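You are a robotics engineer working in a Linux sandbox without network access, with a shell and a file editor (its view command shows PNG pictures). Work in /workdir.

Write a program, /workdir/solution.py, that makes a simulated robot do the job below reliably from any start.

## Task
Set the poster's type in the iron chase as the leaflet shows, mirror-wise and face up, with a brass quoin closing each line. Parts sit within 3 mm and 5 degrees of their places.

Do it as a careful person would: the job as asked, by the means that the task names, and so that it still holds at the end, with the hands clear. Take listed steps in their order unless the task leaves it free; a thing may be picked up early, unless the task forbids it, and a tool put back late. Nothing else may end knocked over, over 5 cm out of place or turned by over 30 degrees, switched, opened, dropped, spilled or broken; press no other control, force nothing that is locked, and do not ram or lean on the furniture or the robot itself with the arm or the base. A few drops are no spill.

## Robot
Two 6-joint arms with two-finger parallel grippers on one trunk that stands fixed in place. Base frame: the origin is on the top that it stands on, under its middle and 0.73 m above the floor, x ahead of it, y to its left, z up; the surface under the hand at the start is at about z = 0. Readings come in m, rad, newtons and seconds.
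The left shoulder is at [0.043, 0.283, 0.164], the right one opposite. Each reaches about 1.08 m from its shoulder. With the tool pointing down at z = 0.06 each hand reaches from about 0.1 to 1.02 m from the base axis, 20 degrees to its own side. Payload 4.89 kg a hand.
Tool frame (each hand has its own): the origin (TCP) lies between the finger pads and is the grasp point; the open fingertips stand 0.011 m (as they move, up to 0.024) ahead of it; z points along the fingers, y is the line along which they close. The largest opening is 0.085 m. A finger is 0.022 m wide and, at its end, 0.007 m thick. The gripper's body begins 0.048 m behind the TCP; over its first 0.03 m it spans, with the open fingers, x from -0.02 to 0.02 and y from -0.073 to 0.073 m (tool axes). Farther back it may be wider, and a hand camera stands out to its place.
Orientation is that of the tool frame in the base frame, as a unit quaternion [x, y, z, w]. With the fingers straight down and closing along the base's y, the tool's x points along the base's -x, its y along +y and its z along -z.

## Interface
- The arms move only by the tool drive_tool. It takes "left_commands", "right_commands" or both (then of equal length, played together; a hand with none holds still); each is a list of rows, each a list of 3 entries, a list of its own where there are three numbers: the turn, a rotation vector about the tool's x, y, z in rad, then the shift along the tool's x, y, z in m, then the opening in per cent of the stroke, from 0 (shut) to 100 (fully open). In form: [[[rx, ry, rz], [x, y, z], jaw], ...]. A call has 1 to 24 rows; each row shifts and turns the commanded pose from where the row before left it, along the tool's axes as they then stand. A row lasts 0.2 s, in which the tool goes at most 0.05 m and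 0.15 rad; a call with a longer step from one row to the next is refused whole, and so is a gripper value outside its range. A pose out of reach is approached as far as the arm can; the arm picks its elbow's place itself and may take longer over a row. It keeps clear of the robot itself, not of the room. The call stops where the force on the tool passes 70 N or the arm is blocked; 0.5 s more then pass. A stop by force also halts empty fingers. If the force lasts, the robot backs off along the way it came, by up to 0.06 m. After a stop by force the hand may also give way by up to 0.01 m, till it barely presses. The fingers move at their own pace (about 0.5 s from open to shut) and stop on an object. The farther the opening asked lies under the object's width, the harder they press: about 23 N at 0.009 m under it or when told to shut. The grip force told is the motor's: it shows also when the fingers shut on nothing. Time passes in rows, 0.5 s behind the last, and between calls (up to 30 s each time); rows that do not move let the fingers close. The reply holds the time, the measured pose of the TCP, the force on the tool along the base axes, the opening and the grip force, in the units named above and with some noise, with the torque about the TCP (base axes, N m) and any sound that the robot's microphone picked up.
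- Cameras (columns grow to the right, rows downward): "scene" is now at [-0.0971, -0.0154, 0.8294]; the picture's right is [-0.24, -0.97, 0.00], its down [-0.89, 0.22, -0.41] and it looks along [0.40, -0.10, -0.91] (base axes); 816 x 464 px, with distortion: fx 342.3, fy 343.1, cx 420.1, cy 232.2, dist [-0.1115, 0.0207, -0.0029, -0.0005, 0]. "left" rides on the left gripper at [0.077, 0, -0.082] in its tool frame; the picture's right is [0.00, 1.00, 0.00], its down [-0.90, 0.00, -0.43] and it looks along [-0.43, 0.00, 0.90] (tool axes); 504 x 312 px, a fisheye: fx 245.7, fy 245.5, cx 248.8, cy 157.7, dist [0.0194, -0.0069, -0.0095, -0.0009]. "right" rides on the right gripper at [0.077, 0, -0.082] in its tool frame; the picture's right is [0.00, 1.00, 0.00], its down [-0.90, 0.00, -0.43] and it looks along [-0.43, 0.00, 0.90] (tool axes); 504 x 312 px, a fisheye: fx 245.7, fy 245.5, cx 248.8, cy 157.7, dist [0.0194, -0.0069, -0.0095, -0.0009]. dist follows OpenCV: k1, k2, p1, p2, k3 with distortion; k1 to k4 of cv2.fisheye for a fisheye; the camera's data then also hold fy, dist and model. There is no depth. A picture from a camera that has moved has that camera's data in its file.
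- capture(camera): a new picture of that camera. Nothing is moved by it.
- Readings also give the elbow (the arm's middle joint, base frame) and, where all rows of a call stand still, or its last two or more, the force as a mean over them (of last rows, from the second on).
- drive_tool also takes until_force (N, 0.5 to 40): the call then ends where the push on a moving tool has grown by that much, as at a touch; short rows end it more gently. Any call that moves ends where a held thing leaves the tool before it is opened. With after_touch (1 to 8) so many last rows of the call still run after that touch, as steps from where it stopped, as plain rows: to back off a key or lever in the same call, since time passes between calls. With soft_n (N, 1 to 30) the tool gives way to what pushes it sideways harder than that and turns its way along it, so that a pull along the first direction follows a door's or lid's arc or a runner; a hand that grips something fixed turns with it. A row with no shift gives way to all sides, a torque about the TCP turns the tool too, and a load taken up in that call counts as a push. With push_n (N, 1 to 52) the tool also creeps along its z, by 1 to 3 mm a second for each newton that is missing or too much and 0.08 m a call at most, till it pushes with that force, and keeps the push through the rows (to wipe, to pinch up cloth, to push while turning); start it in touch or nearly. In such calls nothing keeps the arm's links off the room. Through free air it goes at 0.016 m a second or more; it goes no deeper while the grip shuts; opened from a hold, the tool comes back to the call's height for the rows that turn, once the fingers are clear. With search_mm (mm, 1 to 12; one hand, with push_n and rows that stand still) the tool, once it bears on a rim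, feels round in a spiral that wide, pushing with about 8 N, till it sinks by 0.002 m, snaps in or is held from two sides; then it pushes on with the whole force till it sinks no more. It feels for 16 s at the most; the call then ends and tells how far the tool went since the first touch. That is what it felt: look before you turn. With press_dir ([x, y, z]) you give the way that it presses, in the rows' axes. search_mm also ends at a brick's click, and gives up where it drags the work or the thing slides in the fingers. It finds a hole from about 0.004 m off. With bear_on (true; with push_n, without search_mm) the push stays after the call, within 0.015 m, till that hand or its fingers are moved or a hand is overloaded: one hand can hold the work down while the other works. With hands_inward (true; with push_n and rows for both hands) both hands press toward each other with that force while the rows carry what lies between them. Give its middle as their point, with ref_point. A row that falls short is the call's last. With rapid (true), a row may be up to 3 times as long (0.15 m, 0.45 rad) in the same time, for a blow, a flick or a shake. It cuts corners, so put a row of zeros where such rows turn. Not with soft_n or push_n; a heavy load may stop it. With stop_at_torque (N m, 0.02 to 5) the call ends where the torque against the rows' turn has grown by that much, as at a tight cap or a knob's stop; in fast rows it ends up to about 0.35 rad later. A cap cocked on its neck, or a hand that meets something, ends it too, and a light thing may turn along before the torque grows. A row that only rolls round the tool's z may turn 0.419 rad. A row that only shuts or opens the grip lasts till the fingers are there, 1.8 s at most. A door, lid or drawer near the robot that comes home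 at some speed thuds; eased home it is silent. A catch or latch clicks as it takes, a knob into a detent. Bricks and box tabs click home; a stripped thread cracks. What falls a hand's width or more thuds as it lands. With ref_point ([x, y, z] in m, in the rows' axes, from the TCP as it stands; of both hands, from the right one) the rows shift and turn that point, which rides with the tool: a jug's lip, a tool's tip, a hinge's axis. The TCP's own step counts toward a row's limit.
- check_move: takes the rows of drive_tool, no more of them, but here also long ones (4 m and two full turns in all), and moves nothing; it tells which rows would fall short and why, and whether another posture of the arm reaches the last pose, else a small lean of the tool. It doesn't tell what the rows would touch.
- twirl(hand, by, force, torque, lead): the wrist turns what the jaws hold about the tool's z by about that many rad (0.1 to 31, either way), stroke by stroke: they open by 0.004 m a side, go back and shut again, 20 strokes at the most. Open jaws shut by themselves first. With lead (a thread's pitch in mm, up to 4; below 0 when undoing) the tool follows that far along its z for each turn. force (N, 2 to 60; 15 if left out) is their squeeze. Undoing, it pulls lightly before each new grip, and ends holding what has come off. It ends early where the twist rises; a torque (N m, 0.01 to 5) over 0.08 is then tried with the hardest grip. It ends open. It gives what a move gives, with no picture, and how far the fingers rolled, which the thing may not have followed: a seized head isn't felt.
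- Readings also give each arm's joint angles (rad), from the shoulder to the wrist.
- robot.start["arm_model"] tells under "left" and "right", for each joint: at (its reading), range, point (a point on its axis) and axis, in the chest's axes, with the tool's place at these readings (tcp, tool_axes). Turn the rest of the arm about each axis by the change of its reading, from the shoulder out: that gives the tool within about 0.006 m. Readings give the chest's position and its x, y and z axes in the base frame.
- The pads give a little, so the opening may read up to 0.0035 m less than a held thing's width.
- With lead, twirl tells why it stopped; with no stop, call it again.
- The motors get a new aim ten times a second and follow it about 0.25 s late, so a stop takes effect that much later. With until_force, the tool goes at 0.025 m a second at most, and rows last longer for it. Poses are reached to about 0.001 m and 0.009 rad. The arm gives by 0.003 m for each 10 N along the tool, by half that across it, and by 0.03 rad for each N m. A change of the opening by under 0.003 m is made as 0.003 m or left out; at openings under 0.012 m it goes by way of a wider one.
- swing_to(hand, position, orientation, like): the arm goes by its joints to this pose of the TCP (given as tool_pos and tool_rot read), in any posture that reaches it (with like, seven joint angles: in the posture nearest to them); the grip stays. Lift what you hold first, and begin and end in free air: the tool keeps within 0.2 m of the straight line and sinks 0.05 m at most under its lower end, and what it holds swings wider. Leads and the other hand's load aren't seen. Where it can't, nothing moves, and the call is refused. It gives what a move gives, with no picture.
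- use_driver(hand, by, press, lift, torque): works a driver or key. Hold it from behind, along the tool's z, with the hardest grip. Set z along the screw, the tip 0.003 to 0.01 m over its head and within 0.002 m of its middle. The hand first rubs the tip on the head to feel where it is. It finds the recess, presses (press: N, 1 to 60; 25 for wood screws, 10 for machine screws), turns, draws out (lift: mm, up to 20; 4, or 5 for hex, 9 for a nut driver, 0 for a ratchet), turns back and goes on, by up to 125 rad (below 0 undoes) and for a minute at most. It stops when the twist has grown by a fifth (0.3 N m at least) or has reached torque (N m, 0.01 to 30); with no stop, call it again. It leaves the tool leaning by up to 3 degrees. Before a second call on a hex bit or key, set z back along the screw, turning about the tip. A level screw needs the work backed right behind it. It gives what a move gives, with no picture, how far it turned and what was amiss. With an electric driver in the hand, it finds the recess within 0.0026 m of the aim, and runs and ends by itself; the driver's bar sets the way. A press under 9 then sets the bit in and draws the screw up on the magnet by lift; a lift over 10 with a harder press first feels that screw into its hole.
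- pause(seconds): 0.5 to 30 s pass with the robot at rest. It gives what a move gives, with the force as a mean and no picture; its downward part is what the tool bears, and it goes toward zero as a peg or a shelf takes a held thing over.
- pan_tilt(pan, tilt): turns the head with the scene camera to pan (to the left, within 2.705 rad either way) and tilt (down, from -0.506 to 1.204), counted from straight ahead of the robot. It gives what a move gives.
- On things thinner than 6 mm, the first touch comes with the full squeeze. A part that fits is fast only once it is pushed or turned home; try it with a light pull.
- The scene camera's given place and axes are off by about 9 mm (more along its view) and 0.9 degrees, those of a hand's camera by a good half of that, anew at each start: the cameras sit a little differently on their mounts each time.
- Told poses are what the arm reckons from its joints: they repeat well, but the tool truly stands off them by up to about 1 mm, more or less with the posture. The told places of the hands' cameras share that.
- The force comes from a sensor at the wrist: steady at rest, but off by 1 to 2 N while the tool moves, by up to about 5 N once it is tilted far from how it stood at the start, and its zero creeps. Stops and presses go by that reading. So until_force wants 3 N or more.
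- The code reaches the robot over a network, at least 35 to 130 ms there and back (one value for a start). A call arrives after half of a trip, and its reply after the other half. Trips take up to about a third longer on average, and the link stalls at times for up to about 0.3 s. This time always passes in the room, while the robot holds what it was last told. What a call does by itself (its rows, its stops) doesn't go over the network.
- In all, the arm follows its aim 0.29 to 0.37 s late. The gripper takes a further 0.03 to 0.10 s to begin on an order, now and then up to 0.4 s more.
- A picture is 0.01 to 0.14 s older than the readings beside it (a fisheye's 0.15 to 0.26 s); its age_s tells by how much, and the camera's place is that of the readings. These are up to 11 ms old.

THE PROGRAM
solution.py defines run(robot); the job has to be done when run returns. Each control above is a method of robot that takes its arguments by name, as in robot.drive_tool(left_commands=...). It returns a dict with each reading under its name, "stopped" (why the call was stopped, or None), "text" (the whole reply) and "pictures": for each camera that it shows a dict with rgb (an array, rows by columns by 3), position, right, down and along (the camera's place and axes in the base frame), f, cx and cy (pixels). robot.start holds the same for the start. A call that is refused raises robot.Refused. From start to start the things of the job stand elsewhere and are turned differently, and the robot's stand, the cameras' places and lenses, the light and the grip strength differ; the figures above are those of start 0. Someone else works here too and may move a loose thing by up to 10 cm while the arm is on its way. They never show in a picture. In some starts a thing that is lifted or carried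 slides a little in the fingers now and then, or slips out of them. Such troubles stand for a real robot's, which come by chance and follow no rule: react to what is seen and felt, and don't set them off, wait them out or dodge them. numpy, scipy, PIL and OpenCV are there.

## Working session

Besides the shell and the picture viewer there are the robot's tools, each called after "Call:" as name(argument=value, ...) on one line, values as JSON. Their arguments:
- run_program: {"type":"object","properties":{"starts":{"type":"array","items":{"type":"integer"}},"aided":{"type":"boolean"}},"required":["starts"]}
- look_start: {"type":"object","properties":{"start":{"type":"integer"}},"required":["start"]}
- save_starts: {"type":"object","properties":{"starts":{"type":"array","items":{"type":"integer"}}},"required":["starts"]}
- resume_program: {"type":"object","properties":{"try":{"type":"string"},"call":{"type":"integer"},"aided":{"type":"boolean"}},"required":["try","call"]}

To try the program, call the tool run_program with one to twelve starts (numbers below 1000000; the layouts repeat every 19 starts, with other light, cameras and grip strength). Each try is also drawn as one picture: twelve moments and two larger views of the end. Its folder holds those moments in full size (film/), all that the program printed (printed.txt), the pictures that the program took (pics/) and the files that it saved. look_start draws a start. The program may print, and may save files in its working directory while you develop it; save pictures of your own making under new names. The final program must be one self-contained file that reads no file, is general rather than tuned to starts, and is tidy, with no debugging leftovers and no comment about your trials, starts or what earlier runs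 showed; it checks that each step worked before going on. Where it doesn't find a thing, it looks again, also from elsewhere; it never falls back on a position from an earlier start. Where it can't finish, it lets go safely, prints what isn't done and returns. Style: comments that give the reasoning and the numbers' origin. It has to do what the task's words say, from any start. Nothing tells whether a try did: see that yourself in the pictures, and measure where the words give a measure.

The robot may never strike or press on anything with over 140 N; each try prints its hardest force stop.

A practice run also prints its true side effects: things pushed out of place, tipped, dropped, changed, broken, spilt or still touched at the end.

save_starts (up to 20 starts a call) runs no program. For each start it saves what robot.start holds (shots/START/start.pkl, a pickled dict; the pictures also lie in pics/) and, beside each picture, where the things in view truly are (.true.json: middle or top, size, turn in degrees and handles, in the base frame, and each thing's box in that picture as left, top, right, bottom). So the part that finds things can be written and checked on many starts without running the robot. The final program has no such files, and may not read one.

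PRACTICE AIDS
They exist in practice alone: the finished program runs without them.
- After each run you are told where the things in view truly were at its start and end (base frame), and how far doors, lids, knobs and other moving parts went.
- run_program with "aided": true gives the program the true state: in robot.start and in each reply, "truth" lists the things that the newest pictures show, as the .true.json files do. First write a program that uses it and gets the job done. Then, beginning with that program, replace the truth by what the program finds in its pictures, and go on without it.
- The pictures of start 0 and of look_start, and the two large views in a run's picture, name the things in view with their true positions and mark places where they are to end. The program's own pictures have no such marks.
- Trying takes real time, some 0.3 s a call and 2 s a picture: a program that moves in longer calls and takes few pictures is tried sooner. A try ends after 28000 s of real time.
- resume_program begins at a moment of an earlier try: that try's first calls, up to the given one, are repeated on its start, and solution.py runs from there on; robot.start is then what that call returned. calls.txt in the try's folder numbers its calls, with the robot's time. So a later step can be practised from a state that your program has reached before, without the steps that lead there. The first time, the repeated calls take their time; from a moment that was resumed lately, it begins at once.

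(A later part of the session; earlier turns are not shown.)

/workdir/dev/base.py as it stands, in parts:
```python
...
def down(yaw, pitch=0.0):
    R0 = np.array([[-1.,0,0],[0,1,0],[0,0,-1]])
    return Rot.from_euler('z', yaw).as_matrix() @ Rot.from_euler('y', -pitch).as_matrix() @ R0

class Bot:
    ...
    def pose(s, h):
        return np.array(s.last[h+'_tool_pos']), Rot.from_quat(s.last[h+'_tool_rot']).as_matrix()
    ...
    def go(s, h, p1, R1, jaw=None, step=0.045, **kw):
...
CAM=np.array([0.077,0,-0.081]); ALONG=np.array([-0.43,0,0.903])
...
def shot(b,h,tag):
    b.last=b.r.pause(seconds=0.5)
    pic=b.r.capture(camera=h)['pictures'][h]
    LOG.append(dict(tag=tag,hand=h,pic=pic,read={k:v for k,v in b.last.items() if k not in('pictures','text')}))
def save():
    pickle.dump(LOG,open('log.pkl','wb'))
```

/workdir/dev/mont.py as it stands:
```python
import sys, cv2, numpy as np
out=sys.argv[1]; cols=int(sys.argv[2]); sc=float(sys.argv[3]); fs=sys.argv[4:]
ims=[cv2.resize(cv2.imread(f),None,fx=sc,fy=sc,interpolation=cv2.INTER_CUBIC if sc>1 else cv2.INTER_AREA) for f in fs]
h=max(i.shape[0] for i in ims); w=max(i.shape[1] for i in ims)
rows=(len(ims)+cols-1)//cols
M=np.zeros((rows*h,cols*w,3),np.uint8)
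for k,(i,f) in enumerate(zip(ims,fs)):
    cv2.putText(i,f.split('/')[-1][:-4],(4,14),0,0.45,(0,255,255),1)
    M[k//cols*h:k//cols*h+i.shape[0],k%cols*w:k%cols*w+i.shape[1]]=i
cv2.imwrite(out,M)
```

View /workdir/runs/004_start1/film.png

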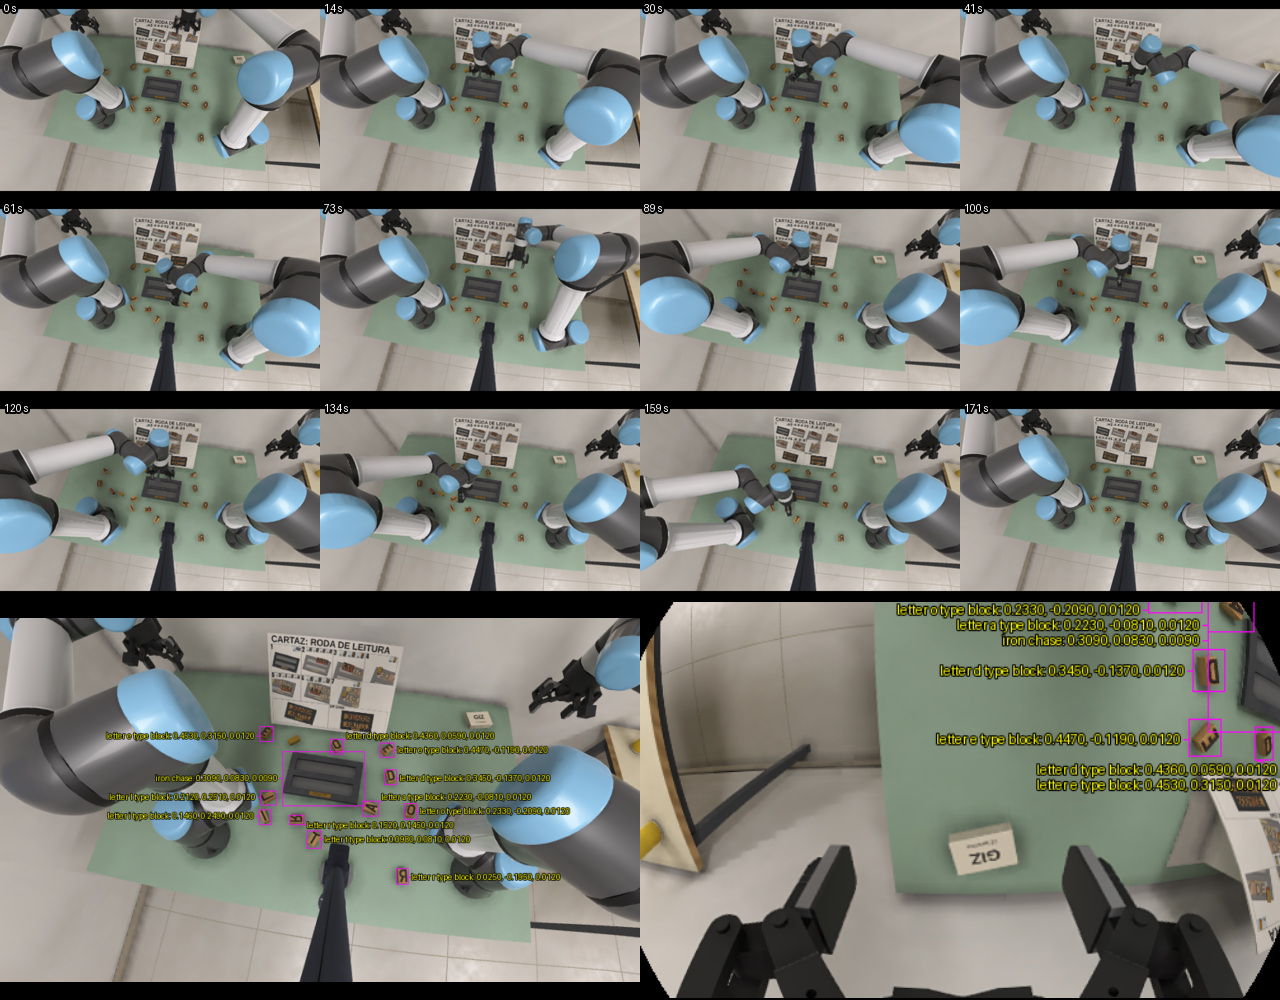

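```bash
cd /workdir; cat dev/base.py > solution.py; cat >> solution.py <<'EOF'
def camat(pos,target):
    a=np.array(target,float)-pos; a/=np.linalg.norm(a)
    yaw=np.arctan2(a[1],a[0]); pitch=np.arccos(-a[2])-0.444
    R=down(yaw,pitch); return np.array(pos)-R@CAM,R
def run(robot):
    b=Bot(robot)
    def chk(h,p,R):
        p0,R0=b.pose(h)
        r=robot.check_move(**{h+'_commands':[[list(Rot.from_matrix(R0.T@R).as_rotvec()),list(R0.T@(np.array(p)-p0)),100]]})
        print('CHECK',p,r)
    b.go('right',[0.45,-0.45,0.3],down(0))
    b.go('left',[0.35,0.1,0.25],down(0))
    chk('left',[0.3,0.1,0.05],down(0))
    chk('left',[0.05,0.0,0.05],down(0))
    chk('left',[0.15,0.35,0.05],down(0))
    chk('left',[0.45,-0.42,0.3],down(0))
    chk('left',[0.3,0.1,0.05],down(-3))
    chk('left',[0.3,0.1,-0.05],down(0))
    # precision test
    tgt=np.array([0.35,0.1,0.1]); R=down(0.3)
    for i in range(5):
        b.go('left',tgt,R); b.last=robot.pause(seconds=0.5); print('   settled',np.round((b.pose('left')[0]-tgt)*1e3,2))
    print('zero rows')
    for i in range(4):
        b.last=robot.drive_tool(left_commands=[[[0,0,0],[0,0,0],100]]); print('   ',np.round((b.pose('left')[0]-tgt)*1e3,2),b.last['left_tool_rot'],b.last['left_joint angles'])
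    print('0.3mm rows')
    for i in range(8):
        b.last=robot.drive_tool(left_commands=[[[0,0,0],[0,0.0003,0],100]]); print('   ',np.round(R.T@(b.pose('left')[0]-tgt)*1e3,2),b.last['left_tool_rot'],b.last['left_joint angles'])
    print('3mrad rows')
    for i in range(8):
        b.last=robot.drive_tool(left_commands=[[[0,0,0.003],[0,0.,0],100]]); print('   ',np.round(R.T@(b.pose('left')[0]-tgt)*1e3,2),b.last['left_tool_rot'],b.last['left_joint angles'])
    # fingertip height
    for jaw in (100,75,60,50,35,25,0):
        b.go('left',[0.40,0.42,0.1] if jaw==100 else [0.40,0.42,0.035],down(0),jaw=jaw)
        b.go('left',[0.40,0.42,0.032],down(0))
        b.last=robot.drive_tool(left_commands=[[[0,0,0],[0,0,0.002],jaw]]*14,until_force=4)
        print(jaw,b.last['stopped'],b.last['left_tool_pos'],b.last['left_wrist_force'],b.last['left_grip_width'])
        b.last=robot.pause(seconds=0.5);print('    ',b.last['left_tool_pos'],b.last['left_wrist_force'])
    b.go('left',[0.40,0.42,0.25],down(0),jaw=100)
    for pos,t in (([0.12,0.24,0.25],[0,0,0.12]),([0.35,0.05,0.3],[0,0,0.15]),([0.42,0.35,0.25],[0.65,0.1,0.1])):
        p,R=camat(np.array(pos),t); b.go('left',p,R); shot(b,'left','x')
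    b.go('left',[0.45,0.4,0.3],down(0))
    p,R=camat(np.array([0.05,-0.18,0.3]),[0,0,0.15]); b.go('right',[0.3,-0.15,0.3],down(1.5)); b.go('right',p,R); shot(b,'right','x')
    p,R=camat(np.array([0.33,-0.05,0.38]),[0.42,0.4,0.38]); b.go('right',p,R); shot(b,'right','x')
    b.go('left',[0.40,0.32,0.3],down(0)); shot(b,'right','x')
    b.go('left',[0.40,0.32,0.3],down(1.57)); shot(b,'right','x')
    save()
EOF
```

```text
(no output)
```

Call:
run_program(starts=[5])

```text
start 5: the program ran to its end; ended at 106 s after 90 calls; force stops 0; side effects: none; picture: runs/005_start5/film.png
truly, at the start (base frame, m): iron chase middle [0.301, -0.029, 0.009], turned -87.0 degrees; letter r type block middle [0.088, -0.12, 0.012], turned -113.0 degrees; letter o type block middle [0.382, -0.314, 0.012], turned 147.0 degrees; letter d type block middle [0.246, -0.246, 0.012], turned 142.0 degrees; letter a type block middle [0.447, -0.104, 0.012], turned 99.0 degrees; blank space block middle [0.34, 0.264, 0.01], turned -77.0 degrees; letter d type block middle [0.42, -0.226, 0.012], turned -60.0 degrees; letter e type block middle [0.252, -0.38, 0.012], turned 108.0 degrees; brass quoin middle [0.144, -0.049, 0.01], turned 167.0 degrees; letter l type block middle [0.525, 0.332, 0.012], turned 24.0 degrees; letter e type block middle [0.242, 0.27, 0.012], turned 12.0 degrees; letter i type block middle [0.181, 0.219, 0.012], turned 111.0 degrees; letter t type block middle [0.156, -0.332, 0.012], turned 14.0 degrees; letter u type block middle [0.455, 0.314, 0.012], turned -172.0 degrees; letter r type block middle [0.31, 0.201, 0.012], turned 99.0 degrees; letter a type block middle [0.118, 0.164, 0.012], turned 16.0 degrees
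truly, at the end (base frame, m): iron chase middle [0.301, -0.029, 0.009], turned -87.0 degrees; letter r type block middle [0.088, -0.12, 0.012], turned -113.0 degrees; letter o type block middle [0.382, -0.314, 0.012], turned 147.0 degrees; letter d type block middle [0.246, -0.246, 0.012], turned 142.0 degrees; letter a type block middle [0.447, -0.104, 0.012], turned 99.0 degrees; blank space block middle [0.34, 0.264, 0.01], turned -77.0 degrees; letter d type block middle [0.42, -0.226, 0.012], turned -60.0 degrees; letter e type block middle [0.252, -0.38, 0.012], turned 108.0 degrees; brass quoin middle [0.144, -0.049, 0.01], turned 167.0 degrees; letter l type block middle [0.525, 0.332, 0.012], turned 24.0 degrees; letter e type block middle [0.242, 0.27, 0.012], turned 12.0 degrees; letter i type block middle [0.181, 0.219, 0.012], turned 111.0 degrees; letter t type block middle [0.156, -0.332, 0.012], turned 14.0 degrees; letter u type block middle [0.455, 0.314, 0.012], turned -172.0 degrees; letter r type block middle [0.31, 0.201, 0.012], turned 99.0 degrees; letter a type block middle [0.118, 0.164, 0.012], turned 16.0 degrees
  0.032] err [0.1 0.2 0. ] [-0.004 -0.002 -0.002] None t 53.3 []
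50 stopped in row 7 (left hand): the force on the tool changed by as much as was asked; the commanded pose now lies on the row's line, as far along as the tool got [0.3994, 0.4198, 0.0219] [-0.2, 0.2, 1.1] 0.0424
     [0.3994, 0.4198, 0.0219] [-0.4, 0.3, 0.8]
go left [0.4   0.42  0.035] err [0.2 0.3 0.1] [0.    0.006 0.   ] None t 58.0 []
go left [0.4   0.42  0.032] err [0.2 0.5 0.3] [-0.002 -0.004  0.   ] None t 58.9 []
35 stopped in row 6 (left hand): the force on the tool changed by as much as was asked; the commanded pose now lies on the row's line, as far along as the tool got [0.4001, 0.4201, 0.0232] [0.6, 0.0, 0.9] 0.0304
     [0.4001, 0.4202, 0.0232] [0.1, -0.2, 0.3]
go left [0.4   0.42  0.035] err [-0.8 -0.5  0.6] [0.    0.002 0.   ] None t 62.7 []
go left [0.4   0.42  0.032] err [ 1.1  0.4 -0.4] [ 0.     0.004 -0.002] None t 63.6 []
25 stopped in row 6 (left hand): the force on the tool changed by as much as was asked; the commanded pose now lies on the row's line, as far along as the tool got [0.4005, 0.4201, 0.0239] [-0.2, 0.2, 0.9] 0.0212
     [0.4005, 0.4201, 0.0239] [-0.2, 0.0, 0.8]
go left [0.4   0.42  0.035] err [0.6 0.2 0.1] [ 0.    -0.006  0.   ] None t 67.9 []
go left [0.4   0.42  0.032] err [-0.4  0.3 -0.1] [ 0.     0.004 -0.002] None t 68.8 []
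0 stopped in row 6 (left hand): the force on the tool changed by as much as was asked; the commanded pose now lies on the row's line, as far along as the tool got [0.3992, 0.4204, 0.0237] [-0.2, 0.1, 1.0] 0.0
     [0.3992, 0.4204, 0.0237] [-0.2, 0.0, 0.8]
go left [0.4  0.42 0.25] err [-0.4 -1.6 -0.3] [ 0.004 -0.004  0.   ] None t 73.7 []
go left [0.0705 0.141  0.235 ] err [136.5 115.5   6.5] [0.279  0.1734 0.8062] None t 76.4 []
go left [0.2398 0.0343 0.2905] err [-0.2 -0.9 -0.3] [ 0.0018  0.0024 -0.0013] None t 80.9 []
go left [0.4953 0.2682 0.2389] err [ 0.1  0.2 -0.6] [-0.0091 -0.0018 -0.0036] None t 85.9 []
go left [0.45 0.4  0.3 ] err [ 0.2 -1.   1.2] [ 0.    -0.004  0.002] None t 89.4 []
go right [ 0.3  -0.15  0.3 ] err [-0.3  0.6  0.3] [-0.0016 -0.0042 -0.0014] None t 92.3 []
go right [ 0.022  -0.0792  0.2606] err [-0.6 -0.7  1.9] [0.0017 0.0019 0.0017] None t 94.4 []
go right [0.3508 0.0542 0.4147] err [ 1.  -0.3 -0.7] [-0.0047  0.0008  0.0033] None t 98.0 []
go left [0.4  0.32 0.3 ] err [ 0.  -0.7 -0.1] [0.006 0.006 0.002] None t 100.5 []
go left [0.4  0.32 0.3 ] err [ 0.6 -0.1  0.4] [0.     0.0028 0.0036] None t 104.8 []
```

```bash
cd /workdir; head -62 runs/005_start5/printed.txt | cut -c1-900; python3 dev/mont.py v/a.png 3 1.2 $(ls runs/005_start5/pics/*.png | tail -n +4)
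```

```text
go right [ 0.45 -0.45  0.3 ] err [ 0.1 -0.1 -0.7] [ 0.    -0.002  0.   ] None t 1.6 []
go left [0.35 0.1  0.25] err [-0.1  0.1  0.2] [ 0.002 -0.002  0.004] None t 3.3 []
CHECK [0.3, 0.1, 0.05] {'stopped': None, 'text': 'every row is in reach', 'every row is in reach': '', 'pictures': {}}
CHECK [0.05, 0.0, 0.05] {'stopped': None, 'text': "left hand would fall short: row 1 (row 1: the arm would meet the robot's body; short by 0.057 m and 0.0 rad; no clear posture reaches the last pose from here; it does with the tool turned by [-0.524, 0.0, 0.0] rad about the base axes)", 'left hand would fall short': "row 1 (row 1: the arm would meet the robot's body; short by 0.057 m and 0.0 rad; no clear posture reaches the last pose from here; it does with the tool turned by [-0.524, 0.0, 0.0] rad about the base axes)", 'pictures': {}}
CHECK [0.15, 0.35, 0.05] {'stopped': None, 'text': "left hand would fall short: row 1 (row 1: the arm would meet the robot's body; short by 0.122 m and 0.0 rad; no clear posture reaches the last pose from here)", 'left hand would fall short': "row 1 (row 1: the arm would meet the robot's body; short by 0.122 m and 0.0 rad; no clear posture reaches the last pose from here)", 'pictures': {}}
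CHECK [0.45, -0.42, 0.3] {'stopped': None, 'text': 'left hand would fall short: row 1 (row 1: joint 3 at its end (1 is at the shoulder); short by 0.089 m and 0.0 rad; no clear posture reaches the last pose from here)', 'left hand would fall short': 'row 1 (row 1: joint 3 at its end (1 is at the shoulder); short by 0.089 m and 0.0 rad; no clear posture reaches the last pose from here)', 'pictures': {}}
CHECK [0.3, 0.1, 0.05] {'stopped': None, 'text': 'every row is in reach', 'every row is in reach': '', 'pictures': {}}
CHECK [0.3, 0.1, -0.05] {'stopped': None, 'text': 'every row is in reach', 'every row is in reach': '', 'pictures': {}}
go left [0.35 0.1  0.1 ] err [ 0.3 -0.3  0. ] [-0.0046  0.0034 -0.0029] None t 5.3 []
   settled [ 0.2 -0.3  0.2]
go left [0.35 0.1  0.1 ] err [ 0.2 -0.4  0.3] [ 0.0043 -0.0014 -0.0029] None t 7.3 []
   settled [ 0.2 -0.4  0.2]
go left [0.35 0.1  0.1 ] err [-0.2  0.5 -1. ] [ 0.0043 -0.0014  0.0053] None t 9.3 []
   settled [-0.1  0.5 -1. ]
go left [0.35 0.1  0.1 ] err [-0.1 -0.4  0.3] [-0.0062  0.0011 -0.0029] None t 11.2 []
   settled [-0.1 -0.4  0.3]
go left [0.35 0.1  0.1 ] err [0.  0.6 0.2] [ 0.0043 -0.0014 -0.0029] None t 13.2 []
   settled [0.  0.6 0.2]
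zero rows
    [0.  0.6 0.2] [-0.148, 0.989, 0.002, 0.001] [0.52, 0.014, 0.0, 2.238, 2.25, 1.574, 0.817]
    [0.  0.6 0.2] [-0.148, 0.989, 0.002, 0.001] [0.52, 0.014, 0.0, 2.238, 2.25, 1.574, 0.817]
    [0.  0.6 0.2] [-0.148, 0.989, 0.002, 0.001] [0.52, 0.014, 0.0, 2.238, 2.25, 1.574, 0.817]
    [0.  0.6 0.2] [-0.148, 0.989, 0.002, 0.001] [0.52, 0.014, 0.0, 2.238, 2.25, 1.574, 0.817]
0.3mm rows
    [-0.18  0.57 -0.2 ] [-0.148, 0.989, 0.002, 0.001] [0.52, 0.014, 0.0, 2.238, 2.25, 1.574, 0.817]
    [-0.18  0.57 -0.2 ] [-0.148, 0.989, 0.002, 0.001] [0.52, 0.014, 0.0, 2.238, 2.25, 1.574, 0.817]
    [ 0.45  1.92 -0.2 ] [-0.148, 0.989, 0.002, 0.001] [0.518, 0.01, 0.0, 2.241, 2.251, 1.574, 0.815]
    [ 0.36  1.89 -0.3 ] [-0.148, 0.989, 0.002, 0.001] [0.518, 0.01, 0.0, 2.241, 2.25, 1.574, 0.815]
    [ 0.36  1.89 -0.3 ] [-0.148, 0.989, 0.002, 0.001] [0.518, 0.01, 0.0, 2.241, 2.25, 1.574, 0.815]
    [ 0.36  1.89 -0.3 ] [-0.148, 0.989, 0.002, 0.001] [0.518, 0.01, 0.0, 2.241, 2.25, 1.574, 0.815]
    [-0.    2.72  0.  ] [-0.148, 0.989, 0.002, 0.001] [0.517, 0.009, 0.0, 2.243, 2.251, 1.574, 0.813]
    [-0.1   2.69  0.  ] [-0.148, 0.989, 0.002, 0.001] [0.517, 0.009, 0.0, 2.243, 2.25, 1.574, 0.813]
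3mrad rows
    [-0.07  2.6   0.  ] [-0.148, 0.989, 0.002, 0.001] [0.517, 0.009, 0.0, 2.243, 2.25, 1.574, 0.813]
    [-0.07  2.6   0.  ] [-0.148, 0.989, 0.002, 0.001] [0.517, 0.009, 0.0, 2.243, 2.25, 1.574, 0.813]
    [-0.    2.72  0.  ] [-0.148, 0.989, 0.002, 0.001] [0.517, 0.009, 0.0, 2.243, 2.25, 1.574, 0.813]
    [-0.07  2.6   0.  ] [-0.144, 0.99, 0.002, 0.001] [0.517, 0.009, 0.0, 2.243, 2.251, 1.574, 0.805]
    [-0.07  2.6   0.  ] [-0.144, 0.99, 0.002, 0.001] [0.517, 0.009, 0.0, 2.243, 2.251, 1.574, 0.805]
    [-0.07  2.6   0.  ] [-0.144, 0.99, 0.002, 0.001] [0.517, 0.009, 0.0, 2.243, 2.251, 1.574, 0.805]
    [-0.07  2.6   0.  ] [-0.139, 0.99, 0.002, 0.001] [0.517, 0.009, 0.0, 2.243, 2.251, 1.574, 0.796]
    [-0.07  2.6   0.  ] [-0.139, 0.99, 0.002, 0.001] [0.517, 0.009, 0.0, 2.243, 2.251, 1.574, 0.796]
go left [0.4  0.42 0.1 ] err [-0.1  0.1 -0.4] [-0.01   0.008  0.   ] None t 34.7 []
go left [0.4   0.42  0.032] err [0.6 0.1 0. ] [ 0.006 -0.006  0.   ] None t 35.8 []
100 stopped in row 13 (left hand): the force on the tool changed by as much as was asked; the commanded pose now lies on the row's line, as far along as the tool got [0.4007, 0.4205, 0.0108] [-0.3, 0.4, 0.5] 0.0852
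     [0.4006, 0.4204, 0.0109] [0.1, 0.5, 0.6]
go left [0.4   0.42  0.035] err [0.3 0.  0.4] [0.006 0.002 0.   ] None t 41.5 []
go left [0.4   0.42  0.032] err [0.6 0.3 0.2] [-0.004  0.002  0.   ] None t 42.4 []
75 stopped in row 9 (left hand): the force on the tool changed by as much as was asked; the commanded pose now lies on the row's line, as far along as the tool got [0.4, 0.4204, 0.0176] [0.4, -0.1, 1.0] 0.0644
     [0.3999, 0.4204, 0.0177] [0.3, -0.1, 1.0]
go left [0.4   0.42  0.035] err [-0.1 -0.3 -0.1] [-0.002  0.    -0.002] None t 46.8 []
go left [0.4   0.42  0.032] err [-0.1 -0.4 -0.2] [-0.002  0.    -0.002] None t 47.7 []
60 stopped in row 8 (left hand): the force on the tool changed by as much as was asked; the commanded pose now lies on the row's line, as far along as the tool got [0.3996, 0.4199, 0.0206] [-0.3, 0.0, 0.7] 0.0512
     [0.3996, 0.4199, 0.0206] [-0.2, 0.0, 0.4]
go left [0.4   0.42  0.035] err [ 0.9 -0.3 -0.2] [ 0.006 -0.002  0.006] None t 52.4 []
go left [0.4   0.42  0.032] err [0.1 0.2 0. ] [-0.004 -0.002 -0.002] None t 53.3 []
50 stopped in row 7 (left hand): the force on the tool changed by as much as was asked; the commanded pose now lies on the row's line, as far along as the tool got [0.3994, 0.4198, 0.0219] [-0.2, 0.2, 1.1] 0.0424
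     [0.3994, 0.4198, 0.0219] [-0.4, 0.3, 0.8]
go left [0.4   0.42  0.035] err [0.2 0.3 0.1] [0.    0.006 0.   ] None t 58.0 []
go left [0.4   0.42  0.032] err [0.2 0.5 0.3] [-0.002 -0.004  0.   ] None t 58.9 []
35 stopped in row 6 (left hand): the force on the tool changed by as much as was asked; the commanded pose now lies on the row's line, as far along as the tool got [0.4001, 0.4201, 0.0232] [0.6, 0.0, 0.9] 0.0304
     [0.4001, 0.4202, 0.0232] [0.1, -0.2, 0.3]
go left [0.4   0.42  0.035] err [-0.8 -0.5  0.6] [0.    0.002 0.   ] None t 62.7 []
```

View /workdir/v/a.png

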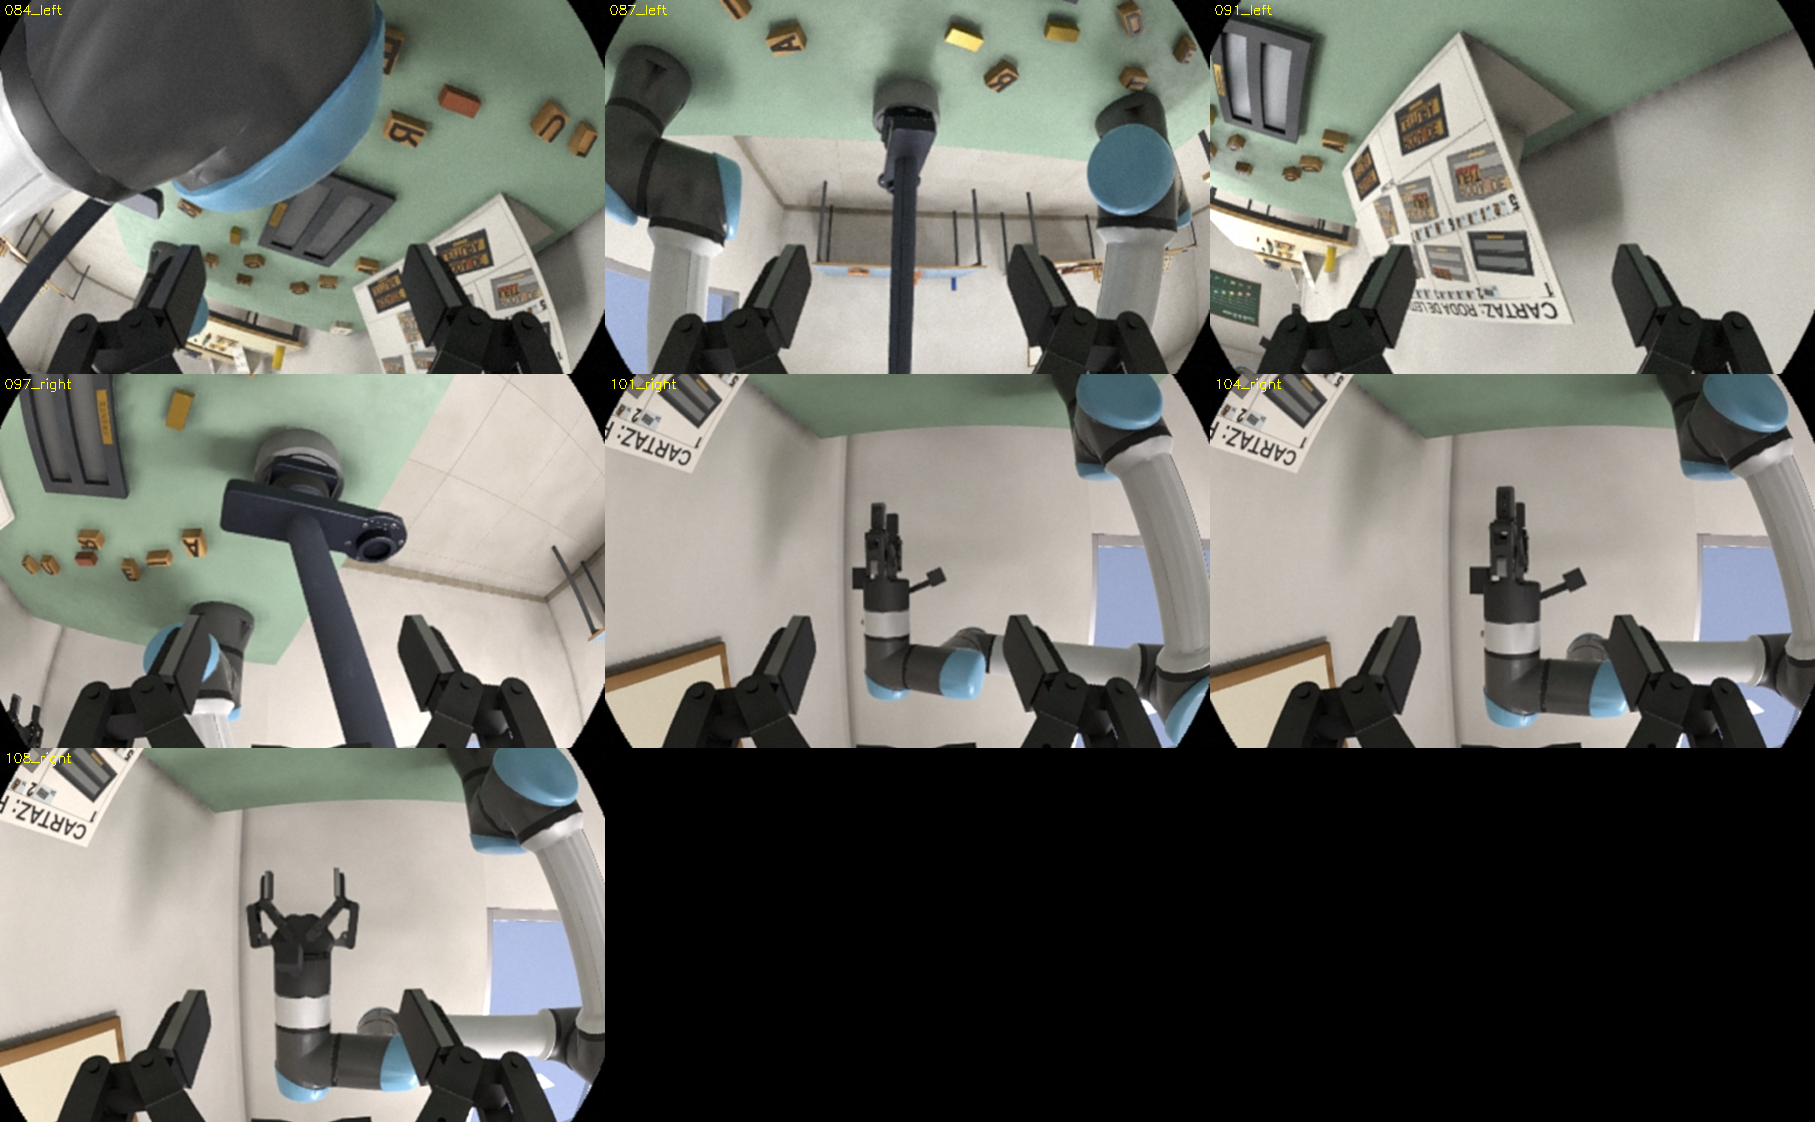

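```bash
cd /workdir; cat dev/base.py > solution.py; cat >> solution.py <<'EOF'
def run(robot):
    b=Bot(robot); h='left'
    cp,cR=b.pose(h)
    log=[]
    def do(rows,tag,show=True,**kw):
        nonlocal cp,cR
        for rv,sh in rows:
            cp=cp+cR@np.array(sh); cR=cR@Rot.from_rotvec(rv).as_matrix()
        b.last=robot.drive_tool(left_commands=[[list(map(float,rv)),list(map(float,sh)),100] for rv,sh in rows],**kw)
        p,R=b.pose(h)
        print(tag,'dp',np.round(cR.T@(p-cp)*1e3,1),'dr',np.round(Rot.from_matrix(cR.T@R).as_rotvec()*1e3,0),b.last['stopped'] or '')
    Z=[0,0,0]
    do([(Z,[0.03,0,0.03])]*6,'big')
    for k in range(6): do([(Z,[0,0,0.01*(-1)**k])],'z10')
    for k in range(6): do([(Z,[0,0,0.002*(-1)**k])],'z2')
    for k in range(8): do([(Z,[0,0.0015,0])],'y1.5')
    for k in range(8): do([(Z,[0,0.003,0])],'y3')
    for k in range(12): do([(Z,[0,0.0002,0])],'y.2')
    for k in range(12): do([(Z,[0.0002,0,0])],'x.2')
    for k in range(12): do([(Z,[0,0,0.0002])],'z.2')
    for k in range(6): do([(Z,[0,0,0.002*(-1)**k])]*6,'z2x6')
    for k in range(6): do([(Z,[0,0,0.002*(-1)**k])]*6,'z2x6 uf',until_force=5)
    for k in range(8): do([([0,0,0.02],Z)],'rz20')
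    for k in range(8): do([([0,0,0.05*(-1)**k],Z)],'rz50')
    for k in range(8): do([([0,0,0.002],[0,0,0.005*(-1)**k])],'rz2+z')
    for k in range(8): do([([0.002,0,0],[0,0,0.005*(-1)**k])],'rx2+z')
    for k in range(6): do([(Z,[0,0.0002,0.005]),(Z,[0,0,-0.005])],'y.2 +z-z')
EOF
```

```text
(no output)
```

Call:
run_program(starts=[5])

```text
start 5: the program ran to its end; ended at 117 s after 115 calls; force stops 0; side effects: none; picture: runs/006_start5/film.png
truly, at the start (base frame, m): iron chase middle [0.301, -0.029, 0.009], turned -87.0 degrees; letter r type block middle [0.088, -0.12, 0.012], turned -113.0 degrees; letter o type block middle [0.382, -0.314, 0.012], turned 147.0 degrees; letter d type block middle [0.246, -0.246, 0.012], turned 142.0 degrees; letter a type block middle [0.447, -0.104, 0.012], turned 99.0 degrees; blank space block middle [0.34, 0.264, 0.01], turned -77.0 degrees; letter d type block middle [0.42, -0.226, 0.012], turned -60.0 degrees; letter e type block middle [0.252, -0.38, 0.012], turned 108.0 degrees; brass quoin middle [0.144, -0.049, 0.01], turned 167.0 degrees; letter l type block middle [0.525, 0.332, 0.012], turned 24.0 degrees; letter e type block middle [0.242, 0.27, 0.012], turned 12.0 degrees; letter i type block middle [0.181, 0.219, 0.012], turned 111.0 degrees; letter t type block middle [0.156, -0.332, 0.012], turned 14.0 degrees; letter u type block middle [0.455, 0.314, 0.012], turned -172.0 degrees; letter r type block middle [0.31, 0.201, 0.012], turned 99.0 degrees; letter a type block middle [0.118, 0.164, 0.012], turned 16.0 degrees
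truly, at the end (base frame, m): iron chase middle [0.301, -0.029, 0.009], turned -87.0 degrees; letter r type block middle [0.088, -0.12, 0.012], turned -113.0 degrees; letter o type block middle [0.382, -0.314, 0.012], turned 147.0 degrees; letter d type block middle [0.246, -0.246, 0.012], turned 142.0 degrees; letter a type block middle [0.447, -0.104, 0.012], turned 99.0 degrees; blank space block middle [0.34, 0.264, 0.01], turned -77.0 degrees; letter d type block middle [0.42, -0.226, 0.012], turned -60.0 degrees; letter e type block middle [0.252, -0.38, 0.012], turned 108.0 degrees; brass quoin middle [0.144, -0.049, 0.01], turned 167.0 degrees; letter l type block middle [0.525, 0.332, 0.012], turned 24.0 degrees; letter e type block middle [0.242, 0.27, 0.012], turned 12.0 degrees; letter i type block middle [0.181, 0.219, 0.012], turned 111.0 degrees; letter t type block middle [0.156, -0.332, 0.012], turned 14.0 degrees; letter u type block middle [0.455, 0.314, 0.012], turned -172.0 degrees; letter r type block middle [0.31, 0.201, 0.012], turned 99.0 degrees; letter a type block middle [0.118, 0.164, 0.012], turned 16.0 degrees
 -0.1] dr [0. 0. 0.] 
z.2 dp [-0.1 -0.1 -0.3] dr [0. 0. 0.] 
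z.2 dp [-0.1 -0.1 -0.5] dr [0. 0. 0.] 
z.2 dp [-0.  -0.1  0.4] dr [0. 0. 0.] 
z.2 dp [-0.  -0.1  0.2] dr [0. 0. 0.] 
z.2 dp [-0.  -0.1 -0. ] dr [0. 0. 0.] 
z.2 dp [-0.  -0.1 -0.2] dr [0. 0. 0.] 
z.2 dp [-0.  -0.1 -0.4] dr [0. 0. 0.] 
z.2 dp [-0.1  0.   0.6] dr [0. 0. 0.] 
z.2 dp [-0.1  0.   0.3] dr [0. 0. 0.] 
z2x6 dp [-0.4 -0.1  0.6] dr [-2. -0. -0.] 
z2x6 dp [-0.   0.1 -0.1] dr [0. 0. 0.] 
z2x6 dp [-0.2  0.1  0.5] dr [0. 0. 0.] 
z2x6 dp [-0.   0.  -0.2] dr [0. 0. 0.] 
z2x6 dp [-0.3 -0.3 -0.1] dr [0. 0. 0.] 
z2x6 dp [-0.1  0.1  0.3] dr [0. 0. 0.] 
z2x6 uf dp [ 0.6 -0.2 -0.4] dr [0. 0. 0.] 
z2x6 uf dp [0.1 0.1 0.4] dr [0. 0. 0.] 
z2x6 uf dp [-0.2 -0.1  0.1] dr [0. 0. 0.] 
z2x6 uf dp [-0.2  0.   0.4] dr [0. 0. 0.] 
z2x6 uf dp [-0.6  0.7  0.2] dr [0. 0. 0.] 
z2x6 uf dp [ 0.1  0.8 -0.2] dr [0. 0. 0.] 
rz20 dp [ 0.1  0.8 -0.2] dr [-0.  0. -2.] 
rz20 dp [ 0.1  0.8 -0.1] dr [-0.  0. -2.] 
rz20 dp [ 0.1  0.8 -0.1] dr [-0.  0. -2.] 
rz20 dp [ 0.1  0.8 -0. ] dr [-0.  0. -2.] 
rz20 dp [ 0.2  0.8 -0. ] dr [-0.  0. -2.] 
rz20 dp [0.2 0.8 0.1] dr [-0.  0.  2.] 
rz20 dp [0.2 0.8 0.2] dr [-0.  0.  0.] 
rz20 dp [0.3 0.8 0.2] dr [-0.  0.  0.] 
rz50 dp [0.3 0.8 0.3] dr [-0.  0.  0.] 
rz50 dp [0.3 0.8 0.3] dr [-0.  0.  0.] 
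rz50 dp [0.2 0.6 0.6] dr [-0.  0.  2.] 
rz50 dp [0.2 0.6 0.7] dr [-0.  0.  0.] 
rz50 dp [0.2 0.6 0.6] dr [-0.  2.  0.] 
rz50 dp [0.2 0.6 0.5] dr [-0.  2.  2.] 
rz50 dp [0.3 0.6 0.6] dr [-0.  2.  0.] 
rz50 dp [ 0.4  0.8 -0.3] dr [-0.  2.  2.] 
rz2+z dp [ 0.3  0.7 -0.2] dr [-0.  2.  0.] 
rz2+z dp [ 0.4  0.6 -0.3] dr [-0.  2. -2.] 
rz2+z dp [-0.   0.6 -0. ] dr [ 0.  2. -4.] 
rz2+z dp [ 0.3  0.7 -0. ] dr [-0.  2.  4.] 
rz2+z dp [0.2 0.8 0.2] dr [-0.  0.  2.] 
rz2+z dp [0.4 0.9 0.1] dr [-0.  2.  0.] 
rz2+z dp [ 0.3  0.9 -0.4] dr [-0.  2. -2.] 
rz2+z dp [-0.5  0.8 -0.1] dr [-0.  0. -4.] 
rx2+z dp [0.  0.8 0.2] dr [-2.  0. -4.] 
rx2+z dp [0.5 0.8 0.3] dr [-4.  2. -4.] 
rx2+z dp [ 0.2  0.8 -0.3] dr [ 2. -1.  4.] 
rx2+z dp [ 0.5 -0.2 -0. ] dr [-0. -1.  4.] 
rx2+z dp [-0.2 -0.2  0.2] dr [-2. -1.  4.] 
rx2+z dp [ 0.4 -0.1 -0. ] dr [-4. -1.  4.] 
rx2+z dp [ 0.1 -0.3  0.2] dr [-6. -1.  4.] 
rx2+z dp [ 0.4  0.  -0. ] dr [ 2. -1.  4.] 
y.2 +z-z dp [ 0.4  0.5 -0.1] dr [ 2. -1.  4.] 
y.2 +z-z dp [ 0.3  0.4 -0.5] dr [ 2. -1.  4.] 
y.2 +z-z dp [ 0.2  0.2 -0.2] dr [-0.  1.  4.] 
y.2 +z-z dp [ 0.  -0.  -0.1] dr [-0.  1.  4.] 
y.2 +z-z dp [-0.   0.6 -0.4] dr [ 2. -1.  4.] 
y.2 +z-z dp [0.2 0.3 0.3] dr [-0.  1.  4.]
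```

```bash
cd /workdir; cat runs/006_start5/printed.txt | paste - - - | column -t -s$'\t'
```

```text
bash: column: command not found
```

```bash
cd /workdir; head -58 runs/006_start5/printed.txt | paste - - - 
```

```text
big dp [0.1 0.8 0.2] dr [-2. -2. -0.] 	z10 dp [-0.2  0.7 -0.1] dr [-2. -0. -0.] 	z10 dp [-0.1  0.8  0.2] dr [0. 0. 0.] 
z10 dp [-0.1  0.6  0.3] dr [-2. -0. -0.] 	z10 dp [ 0.1  0.7 -0. ] dr [0. 0. 0.] 	z10 dp [-0.1  0.7  0.1] dr [-2. -0. -0.] 
z10 dp [-0.1  0.5  0.6] dr [0. 0. 0.] 	z2 dp [0.2 0.7 0.4] dr [-2. -0. -0.] 	z2 dp [-0.2  0.7  0.4] dr [0. 0. 0.] 
z2 dp [0.  0.8 0.3] dr [-2. -0. -0.] 	z2 dp [0.3 0.7 0.4] dr [0. 0. 0.] 	z2 dp [0.1 0.7 0.1] dr [-2. -0. -0.] 
z2 dp [0.3 0.6 0.5] dr [0. 0. 0.] 	y1.5 dp [0.3 0.2 0.4] dr [0. 0. 0.] 	y1.5 dp [ 0.3 -0.3  0.4] dr [0. 0. 0.] 
y1.5 dp [0.1 0.4 0.6] dr [0. 0. 0.] 	y1.5 dp [-0.1 -0.1  0.3] dr [0. 0. 0.] 	y1.5 dp [-0.3  0.5  0.3] dr [0. 0. 0.] 
y1.5 dp [-0.3 -0.1  0.6] dr [0. 0. 0.] 	y1.5 dp [-0.4  0.5  0.4] dr [0. 0. 0.] 	y1.5 dp [-0.4 -0.2  0.6] dr [0. 0. 0.] 
y3 dp [0.2 0.3 0.3] dr [0. 0. 0.] 	y3 dp [-0.   0.1  0.4] dr [0. 0. 0.] 	y3 dp [-0.3  0.4  0.5] dr [0. 0. 0.] 
y3 dp [-0.6  0.1  0.3] dr [0. 0. 0.] 	y3 dp [0.1 0.3 0.3] dr [ 0. -2. -0.] 	y3 dp [0.  0.3 0.3] dr [0. 0. 0.] 
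y3 dp [-0.2  0.3  0.5] dr [0. 0. 0.] 	y3 dp [-0.4  0.4  0.3] dr [0. 0. 0.] 	y.2 dp [-0.4  0.1  0.3] dr [0. 0. 0.] 
y.2 dp [-0.4 -0.1  0.3] dr [0. 0. 0.] 	y.2 dp [-0.5  0.8  0.5] dr [0. 0. 0.] 	y.2 dp [-0.5  0.5  0.4] dr [0. 0. 0.] 
y.2 dp [-0.5  0.3  0.4] dr [0. 0. 0.] 	y.2 dp [-0.5  0.1  0.4] dr [0. 0. 0.] 	y.2 dp [-0.5 -0.1  0.4] dr [0. 0. 0.] 
y.2 dp [-0.6  0.5  0.5] dr [0. 0. 0.] 	y.2 dp [-0.6  0.3  0.4] dr [0. 0. 0.] 	y.2 dp [-0.6  0.1  0.4] dr [0. 0. 0.] 
y.2 dp [-0.6 -0.1  0.4] dr [0. 0. 0.] 	y.2 dp [-0.6 -0.3  0.4] dr [0. 0. 0.] 	x.2 dp [ 0.3 -0.1  0.4] dr [0. 0. 0.] 
x.2 dp [-0.  -0.1  0.4] dr [0. 0. 0.] 	x.2 dp [-0.2 -0.1  0.4] dr [0. 0. 0.] 	x.2 dp [-0.4 -0.1  0.4] dr [0. 0. 0.] 
x.2 dp [-0.6 -0.1  0.4] dr [0. 0. 0.] 	x.2 dp [0.1 0.1 0.5] dr [0. 0. 0.] 	x.2 dp [-0.1  0.1  0.4] dr [0. 0. 0.] 
x.2 dp [-0.3  0.1  0.4] dr [0. 0. 0.] 	x.2 dp [-0.5  0.1  0.4] dr [0. 0. 0.] 	x.2 dp [-0.7  0.1  0.4] dr [0. 0. 0.] 
x.2 dp [ 0.1 -0.1  0.6] dr [0. 0. 0.] 	x.2 dp [-0.1 -0.1  0.5] dr [0. 0. 0.] 	z.2 dp [-0.1 -0.1  0.3] dr [0. 0. 0.] 
z.2 dp [-0.1 -0.1  0.1] dr [0. 0. 0.] 	z.2 dp [-0.1 -0.1 -0.1] dr [0. 0. 0.] 	z.2 dp [-0.1 -0.1 -0.3] dr [0. 0. 0.] 
z.2 dp [-0.1 -0.1 -0.5] dr [0. 0. 0.] 		
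```

```bash
cd /workdir; cat > dev/kin.py <<'EOF'
import numpy as np
from scipy.spatial.transform import Rotation as Rot
UP=np.array([0,0,1.]); FOOT=np.array([0.06,-0.42,0])
LO=np.array([-2.967,-1.658,0.035,-1.152,-2.967,-3.054]); HI=np.array([2.967,1.955,2.862,4.765,2.967,3.054])
def mir(h): return np.array([1,-1.,1]) if h=='left' else np.ones(3)
def chain(h,q):
    u=np.array([np.cos(q[0]),np.sin(q[0]),0]); s=np.array([-u[1],u[0],0])
    S=FOOT+0.138*s+0.164*UP
    E2=S+0.425*(np.sin(q[1])*u+np.cos(q[1])*UP); E=E2-0.131*s
    W1=E+0.392*(np.sin(q[1]+q[2])*u+np.cos(q[1]+q[2])*UP); W2=W1+0.127*s
    a=q[1]+q[2]-q[3]; d=np.cos(a)*u-np.sin(a)*UP; W3=W2+0.1*d
    tz=-np.sin(q[4])*(np.sin(a)*u+np.cos(a)*UP)+np.cos(q[4])*s
    tx=-np.cos(q[5])*d-np.sin(q[5])*np.cross(tz,d)
    m=mir(h); tx=tx*m; tz=tz*m
    R=np.c_[tx,np.cross(tz,tx),tz]
    return dict(S=S*m,E2=E2*m,E=E*m,W1=W1*m,W2=W2*m,W3=W3*m,s=s*m,d=d*m,B=FOOT*m),W3*m+0.242*tz,R
def fk(h,q): return chain(h,q)[1:]
def ik(h,p,R):
    m=mir(h); tx=R[:,0]*m; tz=R[:,2]*m; w=p*m-0.242*tz-FOOT
    r=np.hypot(w[0],w[1])
    if r<0.136: return None
    q1=np.arctan2(w[1],w[0])-np.arcsin(0.134/r)
    u=np.array([np.cos(q1),np.sin(q1),0]); s=np.array([-u[1],u[0],0])
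    q5=np.arccos(np.clip(tz@s,-1,1)); a=np.arctan2(-tz@u,-tz[2]); d=np.cos(a)*u-np.sin(a)*UP
    w=w-0.1*d; x,z=w@u,w[2]-0.164
    c=(x*x+z*z-0.425**2-0.392**2)/(2*0.425*0.392)
    if abs(c)>1: return None
    q3=np.arccos(c); q2=np.arctan2(x,z)-np.arctan2(0.392*np.sin(q3),0.425+0.392*c)
    q6=np.arctan2(-tx@np.cross(tz,d),-tx@d)
    q=np.array([q1,q2,q3,q2+q3-a,q5,q6])
    return q if np.all(q>LO) and np.all(q<HI) else None
def joints(read,h): return np.delete(np.array(read[h+'_joint angles']),2)
EOF
python3 -c "
import sys; sys.path.insert(0,'dev')
from kin import *
import pickle
L=pickle.load(open('runs/004_start1/log.pkl','rb'))
for e in L[::4]:
    h=e['hand'];d=e['read'];q=joints(d,h);p,R=fk(h,q);R1=Rot.from_quat(d[h+'_tool_rot']).as_matrix()
    print(h,np.round((p-d[h+'_tool_pos'])*1e3,1),np.round(Rot.from_matrix(R.T@R1).magnitude(),4),np.round(ik(h,np.array(d[h+'_tool_pos']),R1)-q,3))
"
cat dev/base.py dev/kin.py > solution.py; cat >> solution.py <<'EOF'
def run(robot):
    b=Bot(robot); rng=np.random.default_rng(0)
    b.go('right',[0.45,-0.5,0.3],down(0))
    b.go('left',[0.35,0.1,0.15],down(0))
    out=[]; t0=time.time()
    h='left'; p0,R0=b.pose(h); q0=joints(b.last,h)
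    while len(out)<900:
        k=len(out)%3
        c=[[0,0],[0.06,0.42],[0.06,-0.33]][k]; ang=rng.uniform(-2,2) if k==0 else rng.uniform(-2.2,1.2) if k==1 else rng.uniform(0.3,1.8)
        r=rng.uniform(0.05,0.14) if k==0 else rng.uniform(0.1,0.24)
        p=np.array([c[0]+r*np.cos(ang),c[1]+r*np.sin(ang),rng.choice([0.033,0.033,0.07,0.12])])
        R=down(rng.uniform(-np.pi,np.pi),0 if rng.random()<0.6 else rng.uniform(-0.6,0.6))
        q=ik(h,p,R)
        if q is None: continue
        # last leg comes radially in from 8 cm further out
        v=np.array([np.cos(ang),np.sin(ang),0])*0.08
        q1=ik(h,p+v,R)
        if q1 is None or abs(q1[5]-q[5])>2: continue
        poses=[fk(h,q0+(q1-q0)*f) for f in np.linspace(0,1,9)[1:]]+[(p+v*(1-f),R) for f in np.linspace(0,1,17)[1:]]
        rows=[];pa,Ra=p0,R0
        for pb,Rb in poses:
            rows.append([list(Rot.from_matrix(Ra.T@Rb).as_rotvec()),list(Ra.T@(pb-pa)),100]);pa,Ra=pb,Rb
        r=robot.check_move(left_commands=rows)
        out.append((k,poses,r['text']))
    print(time.time()-t0)
    pickle.dump((out,b.last['right_joint angles']),open('chk.pkl','wb'))
EOF
```

```text
right [-0.1 -0.  -0.3] 0.0011 [-0.    -0.001  0.     0.001 -0.     0.001]
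right [ 0.4 -0.8 -0.3] 0.0013 [ 0.001  0.    -0.001  0.    -0.001  0.001]
right [0.1 0.1 0.2] 0.0008 [0.    0.    0.    0.    0.    0.001]
right [ 0.4 -0.5 -0.5] 0.0022 [ 0.001 -0.    -0.001 -0.     0.    -0.001]
right [-0.2  0.  -0.5] 0.002 [-0.    -0.001  0.     0.001  0.     0.001]
right [-0.1  0.2  0.7] 0.0013 [-0.001  0.001  0.002  0.003 -0.001  0.   ]
left [ 0.6 -0.1  0.6] 0.003 [-0.     0.001  0.    -0.001 -0.001 -0.001]
left [-0.3 -0.1 -0.2] 0.0029 [ 0.     0.    -0.001 -0.001  0.002 -0.001]
left [ 0.  -0.2  0.5] 0.0011 [0.    0.    0.001 0.002 0.001 0.   ]
left [-0.5 -0.1 -0.2] 0.0011 [-0.     0.    -0.001  0.001  0.    -0.001]
left [ 0.4 -0.3  0.3] 0.0014 [ 0.     0.     0.001 -0.     0.     0.001]
left [-0.2  0.1  0.1] 0.0012 [-0.     0.     0.     0.001  0.     0.001]
left [-0.6  0.1  0.1] 0.0019 [-0.001  0.     0.     0.001 -0.     0.   ]
```

Call:
run_program(starts=[5])

```text
start 5: the program ran to its end; ended at 83 s after 902 calls; force stops 0; side effects: none; picture: runs/007_start5/film.png
truly, at the start (base frame, m): iron chase middle [0.301, -0.029, 0.009], turned -87.0 degrees; letter r type block middle [0.088, -0.12, 0.012], turned -113.0 degrees; letter o type block middle [0.382, -0.314, 0.012], turned 147.0 degrees; letter d type block middle [0.246, -0.246, 0.012], turned 142.0 degrees; letter a type block middle [0.447, -0.104, 0.012], turned 99.0 degrees; blank space block middle [0.34, 0.264, 0.01], turned -77.0 degrees; letter d type block middle [0.42, -0.226, 0.012], turned -60.0 degrees; letter e type block middle [0.252, -0.38, 0.012], turned 108.0 degrees; brass quoin middle [0.144, -0.049, 0.01], turned 167.0 degrees; letter l type block middle [0.525, 0.332, 0.012], turned 24.0 degrees; letter e type block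 middle [0.242, 0.27, 0.012], turned 12.0 degrees; letter i type block middle [0.181, 0.219, 0.012], turned 111.0 degrees; letter t type block middle [0.156, -0.332, 0.012], turned 14.0 degrees; letter u type block middle [0.455, 0.314, 0.012], turned -172.0 degrees; letter r type block middle [0.31, 0.201, 0.012], turned 99.0 degrees; letter a type block middle [0.118, 0.164, 0.012], turned 16.0 degrees
truly, at the end (base frame, m): iron chase middle [0.301, -0.029, 0.009], turned -87.0 degrees; letter r type block middle [0.088, -0.12, 0.012], turned -113.0 degrees; letter o type block middle [0.382, -0.314, 0.012], turned 147.0 degrees; letter d type block middle [0.246, -0.246, 0.012], turned 142.0 degrees; letter a type block middle [0.447, -0.104, 0.012], turned 99.0 degrees; blank space block middle [0.34, 0.264, 0.01], turned -77.0 degrees; letter d type block middle [0.42, -0.226, 0.012], turned -60.0 degrees; letter e type block middle [0.252, -0.38, 0.012], turned 108.0 degrees; brass quoin middle [0.144, -0.049, 0.01], turned 167.0 degrees; letter l type block middle [0.525, 0.332, 0.012], turned 24.0 degrees; letter e type block middle [0.242, 0.27, 0.012], turned 12.0 degrees; letter i type block middle [0.181, 0.219, 0.012], turned 111.0 degrees; letter t type block middle [0.156, -0.332, 0.012], turned 14.0 degrees; letter u type block middle [0.455, 0.314, 0.012], turned -172.0 degrees; letter r type block middle [0.31, 0.201, 0.012], turned 99.0 degrees; letter a type block middle [0.118, 0.164, 0.012], turned 16.0 degrees
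go right [ 0.45 -0.5   0.3 ] err [-0.4  0.1 -0.9] [ 0.002 -0.004  0.   ] None t 1.5 []
go left [0.35 0.1  0.15] err [-0.1  0.1 -0.3] [ 0.002 -0.002  0.004] None t 3.6 []
139.3277871608734
```

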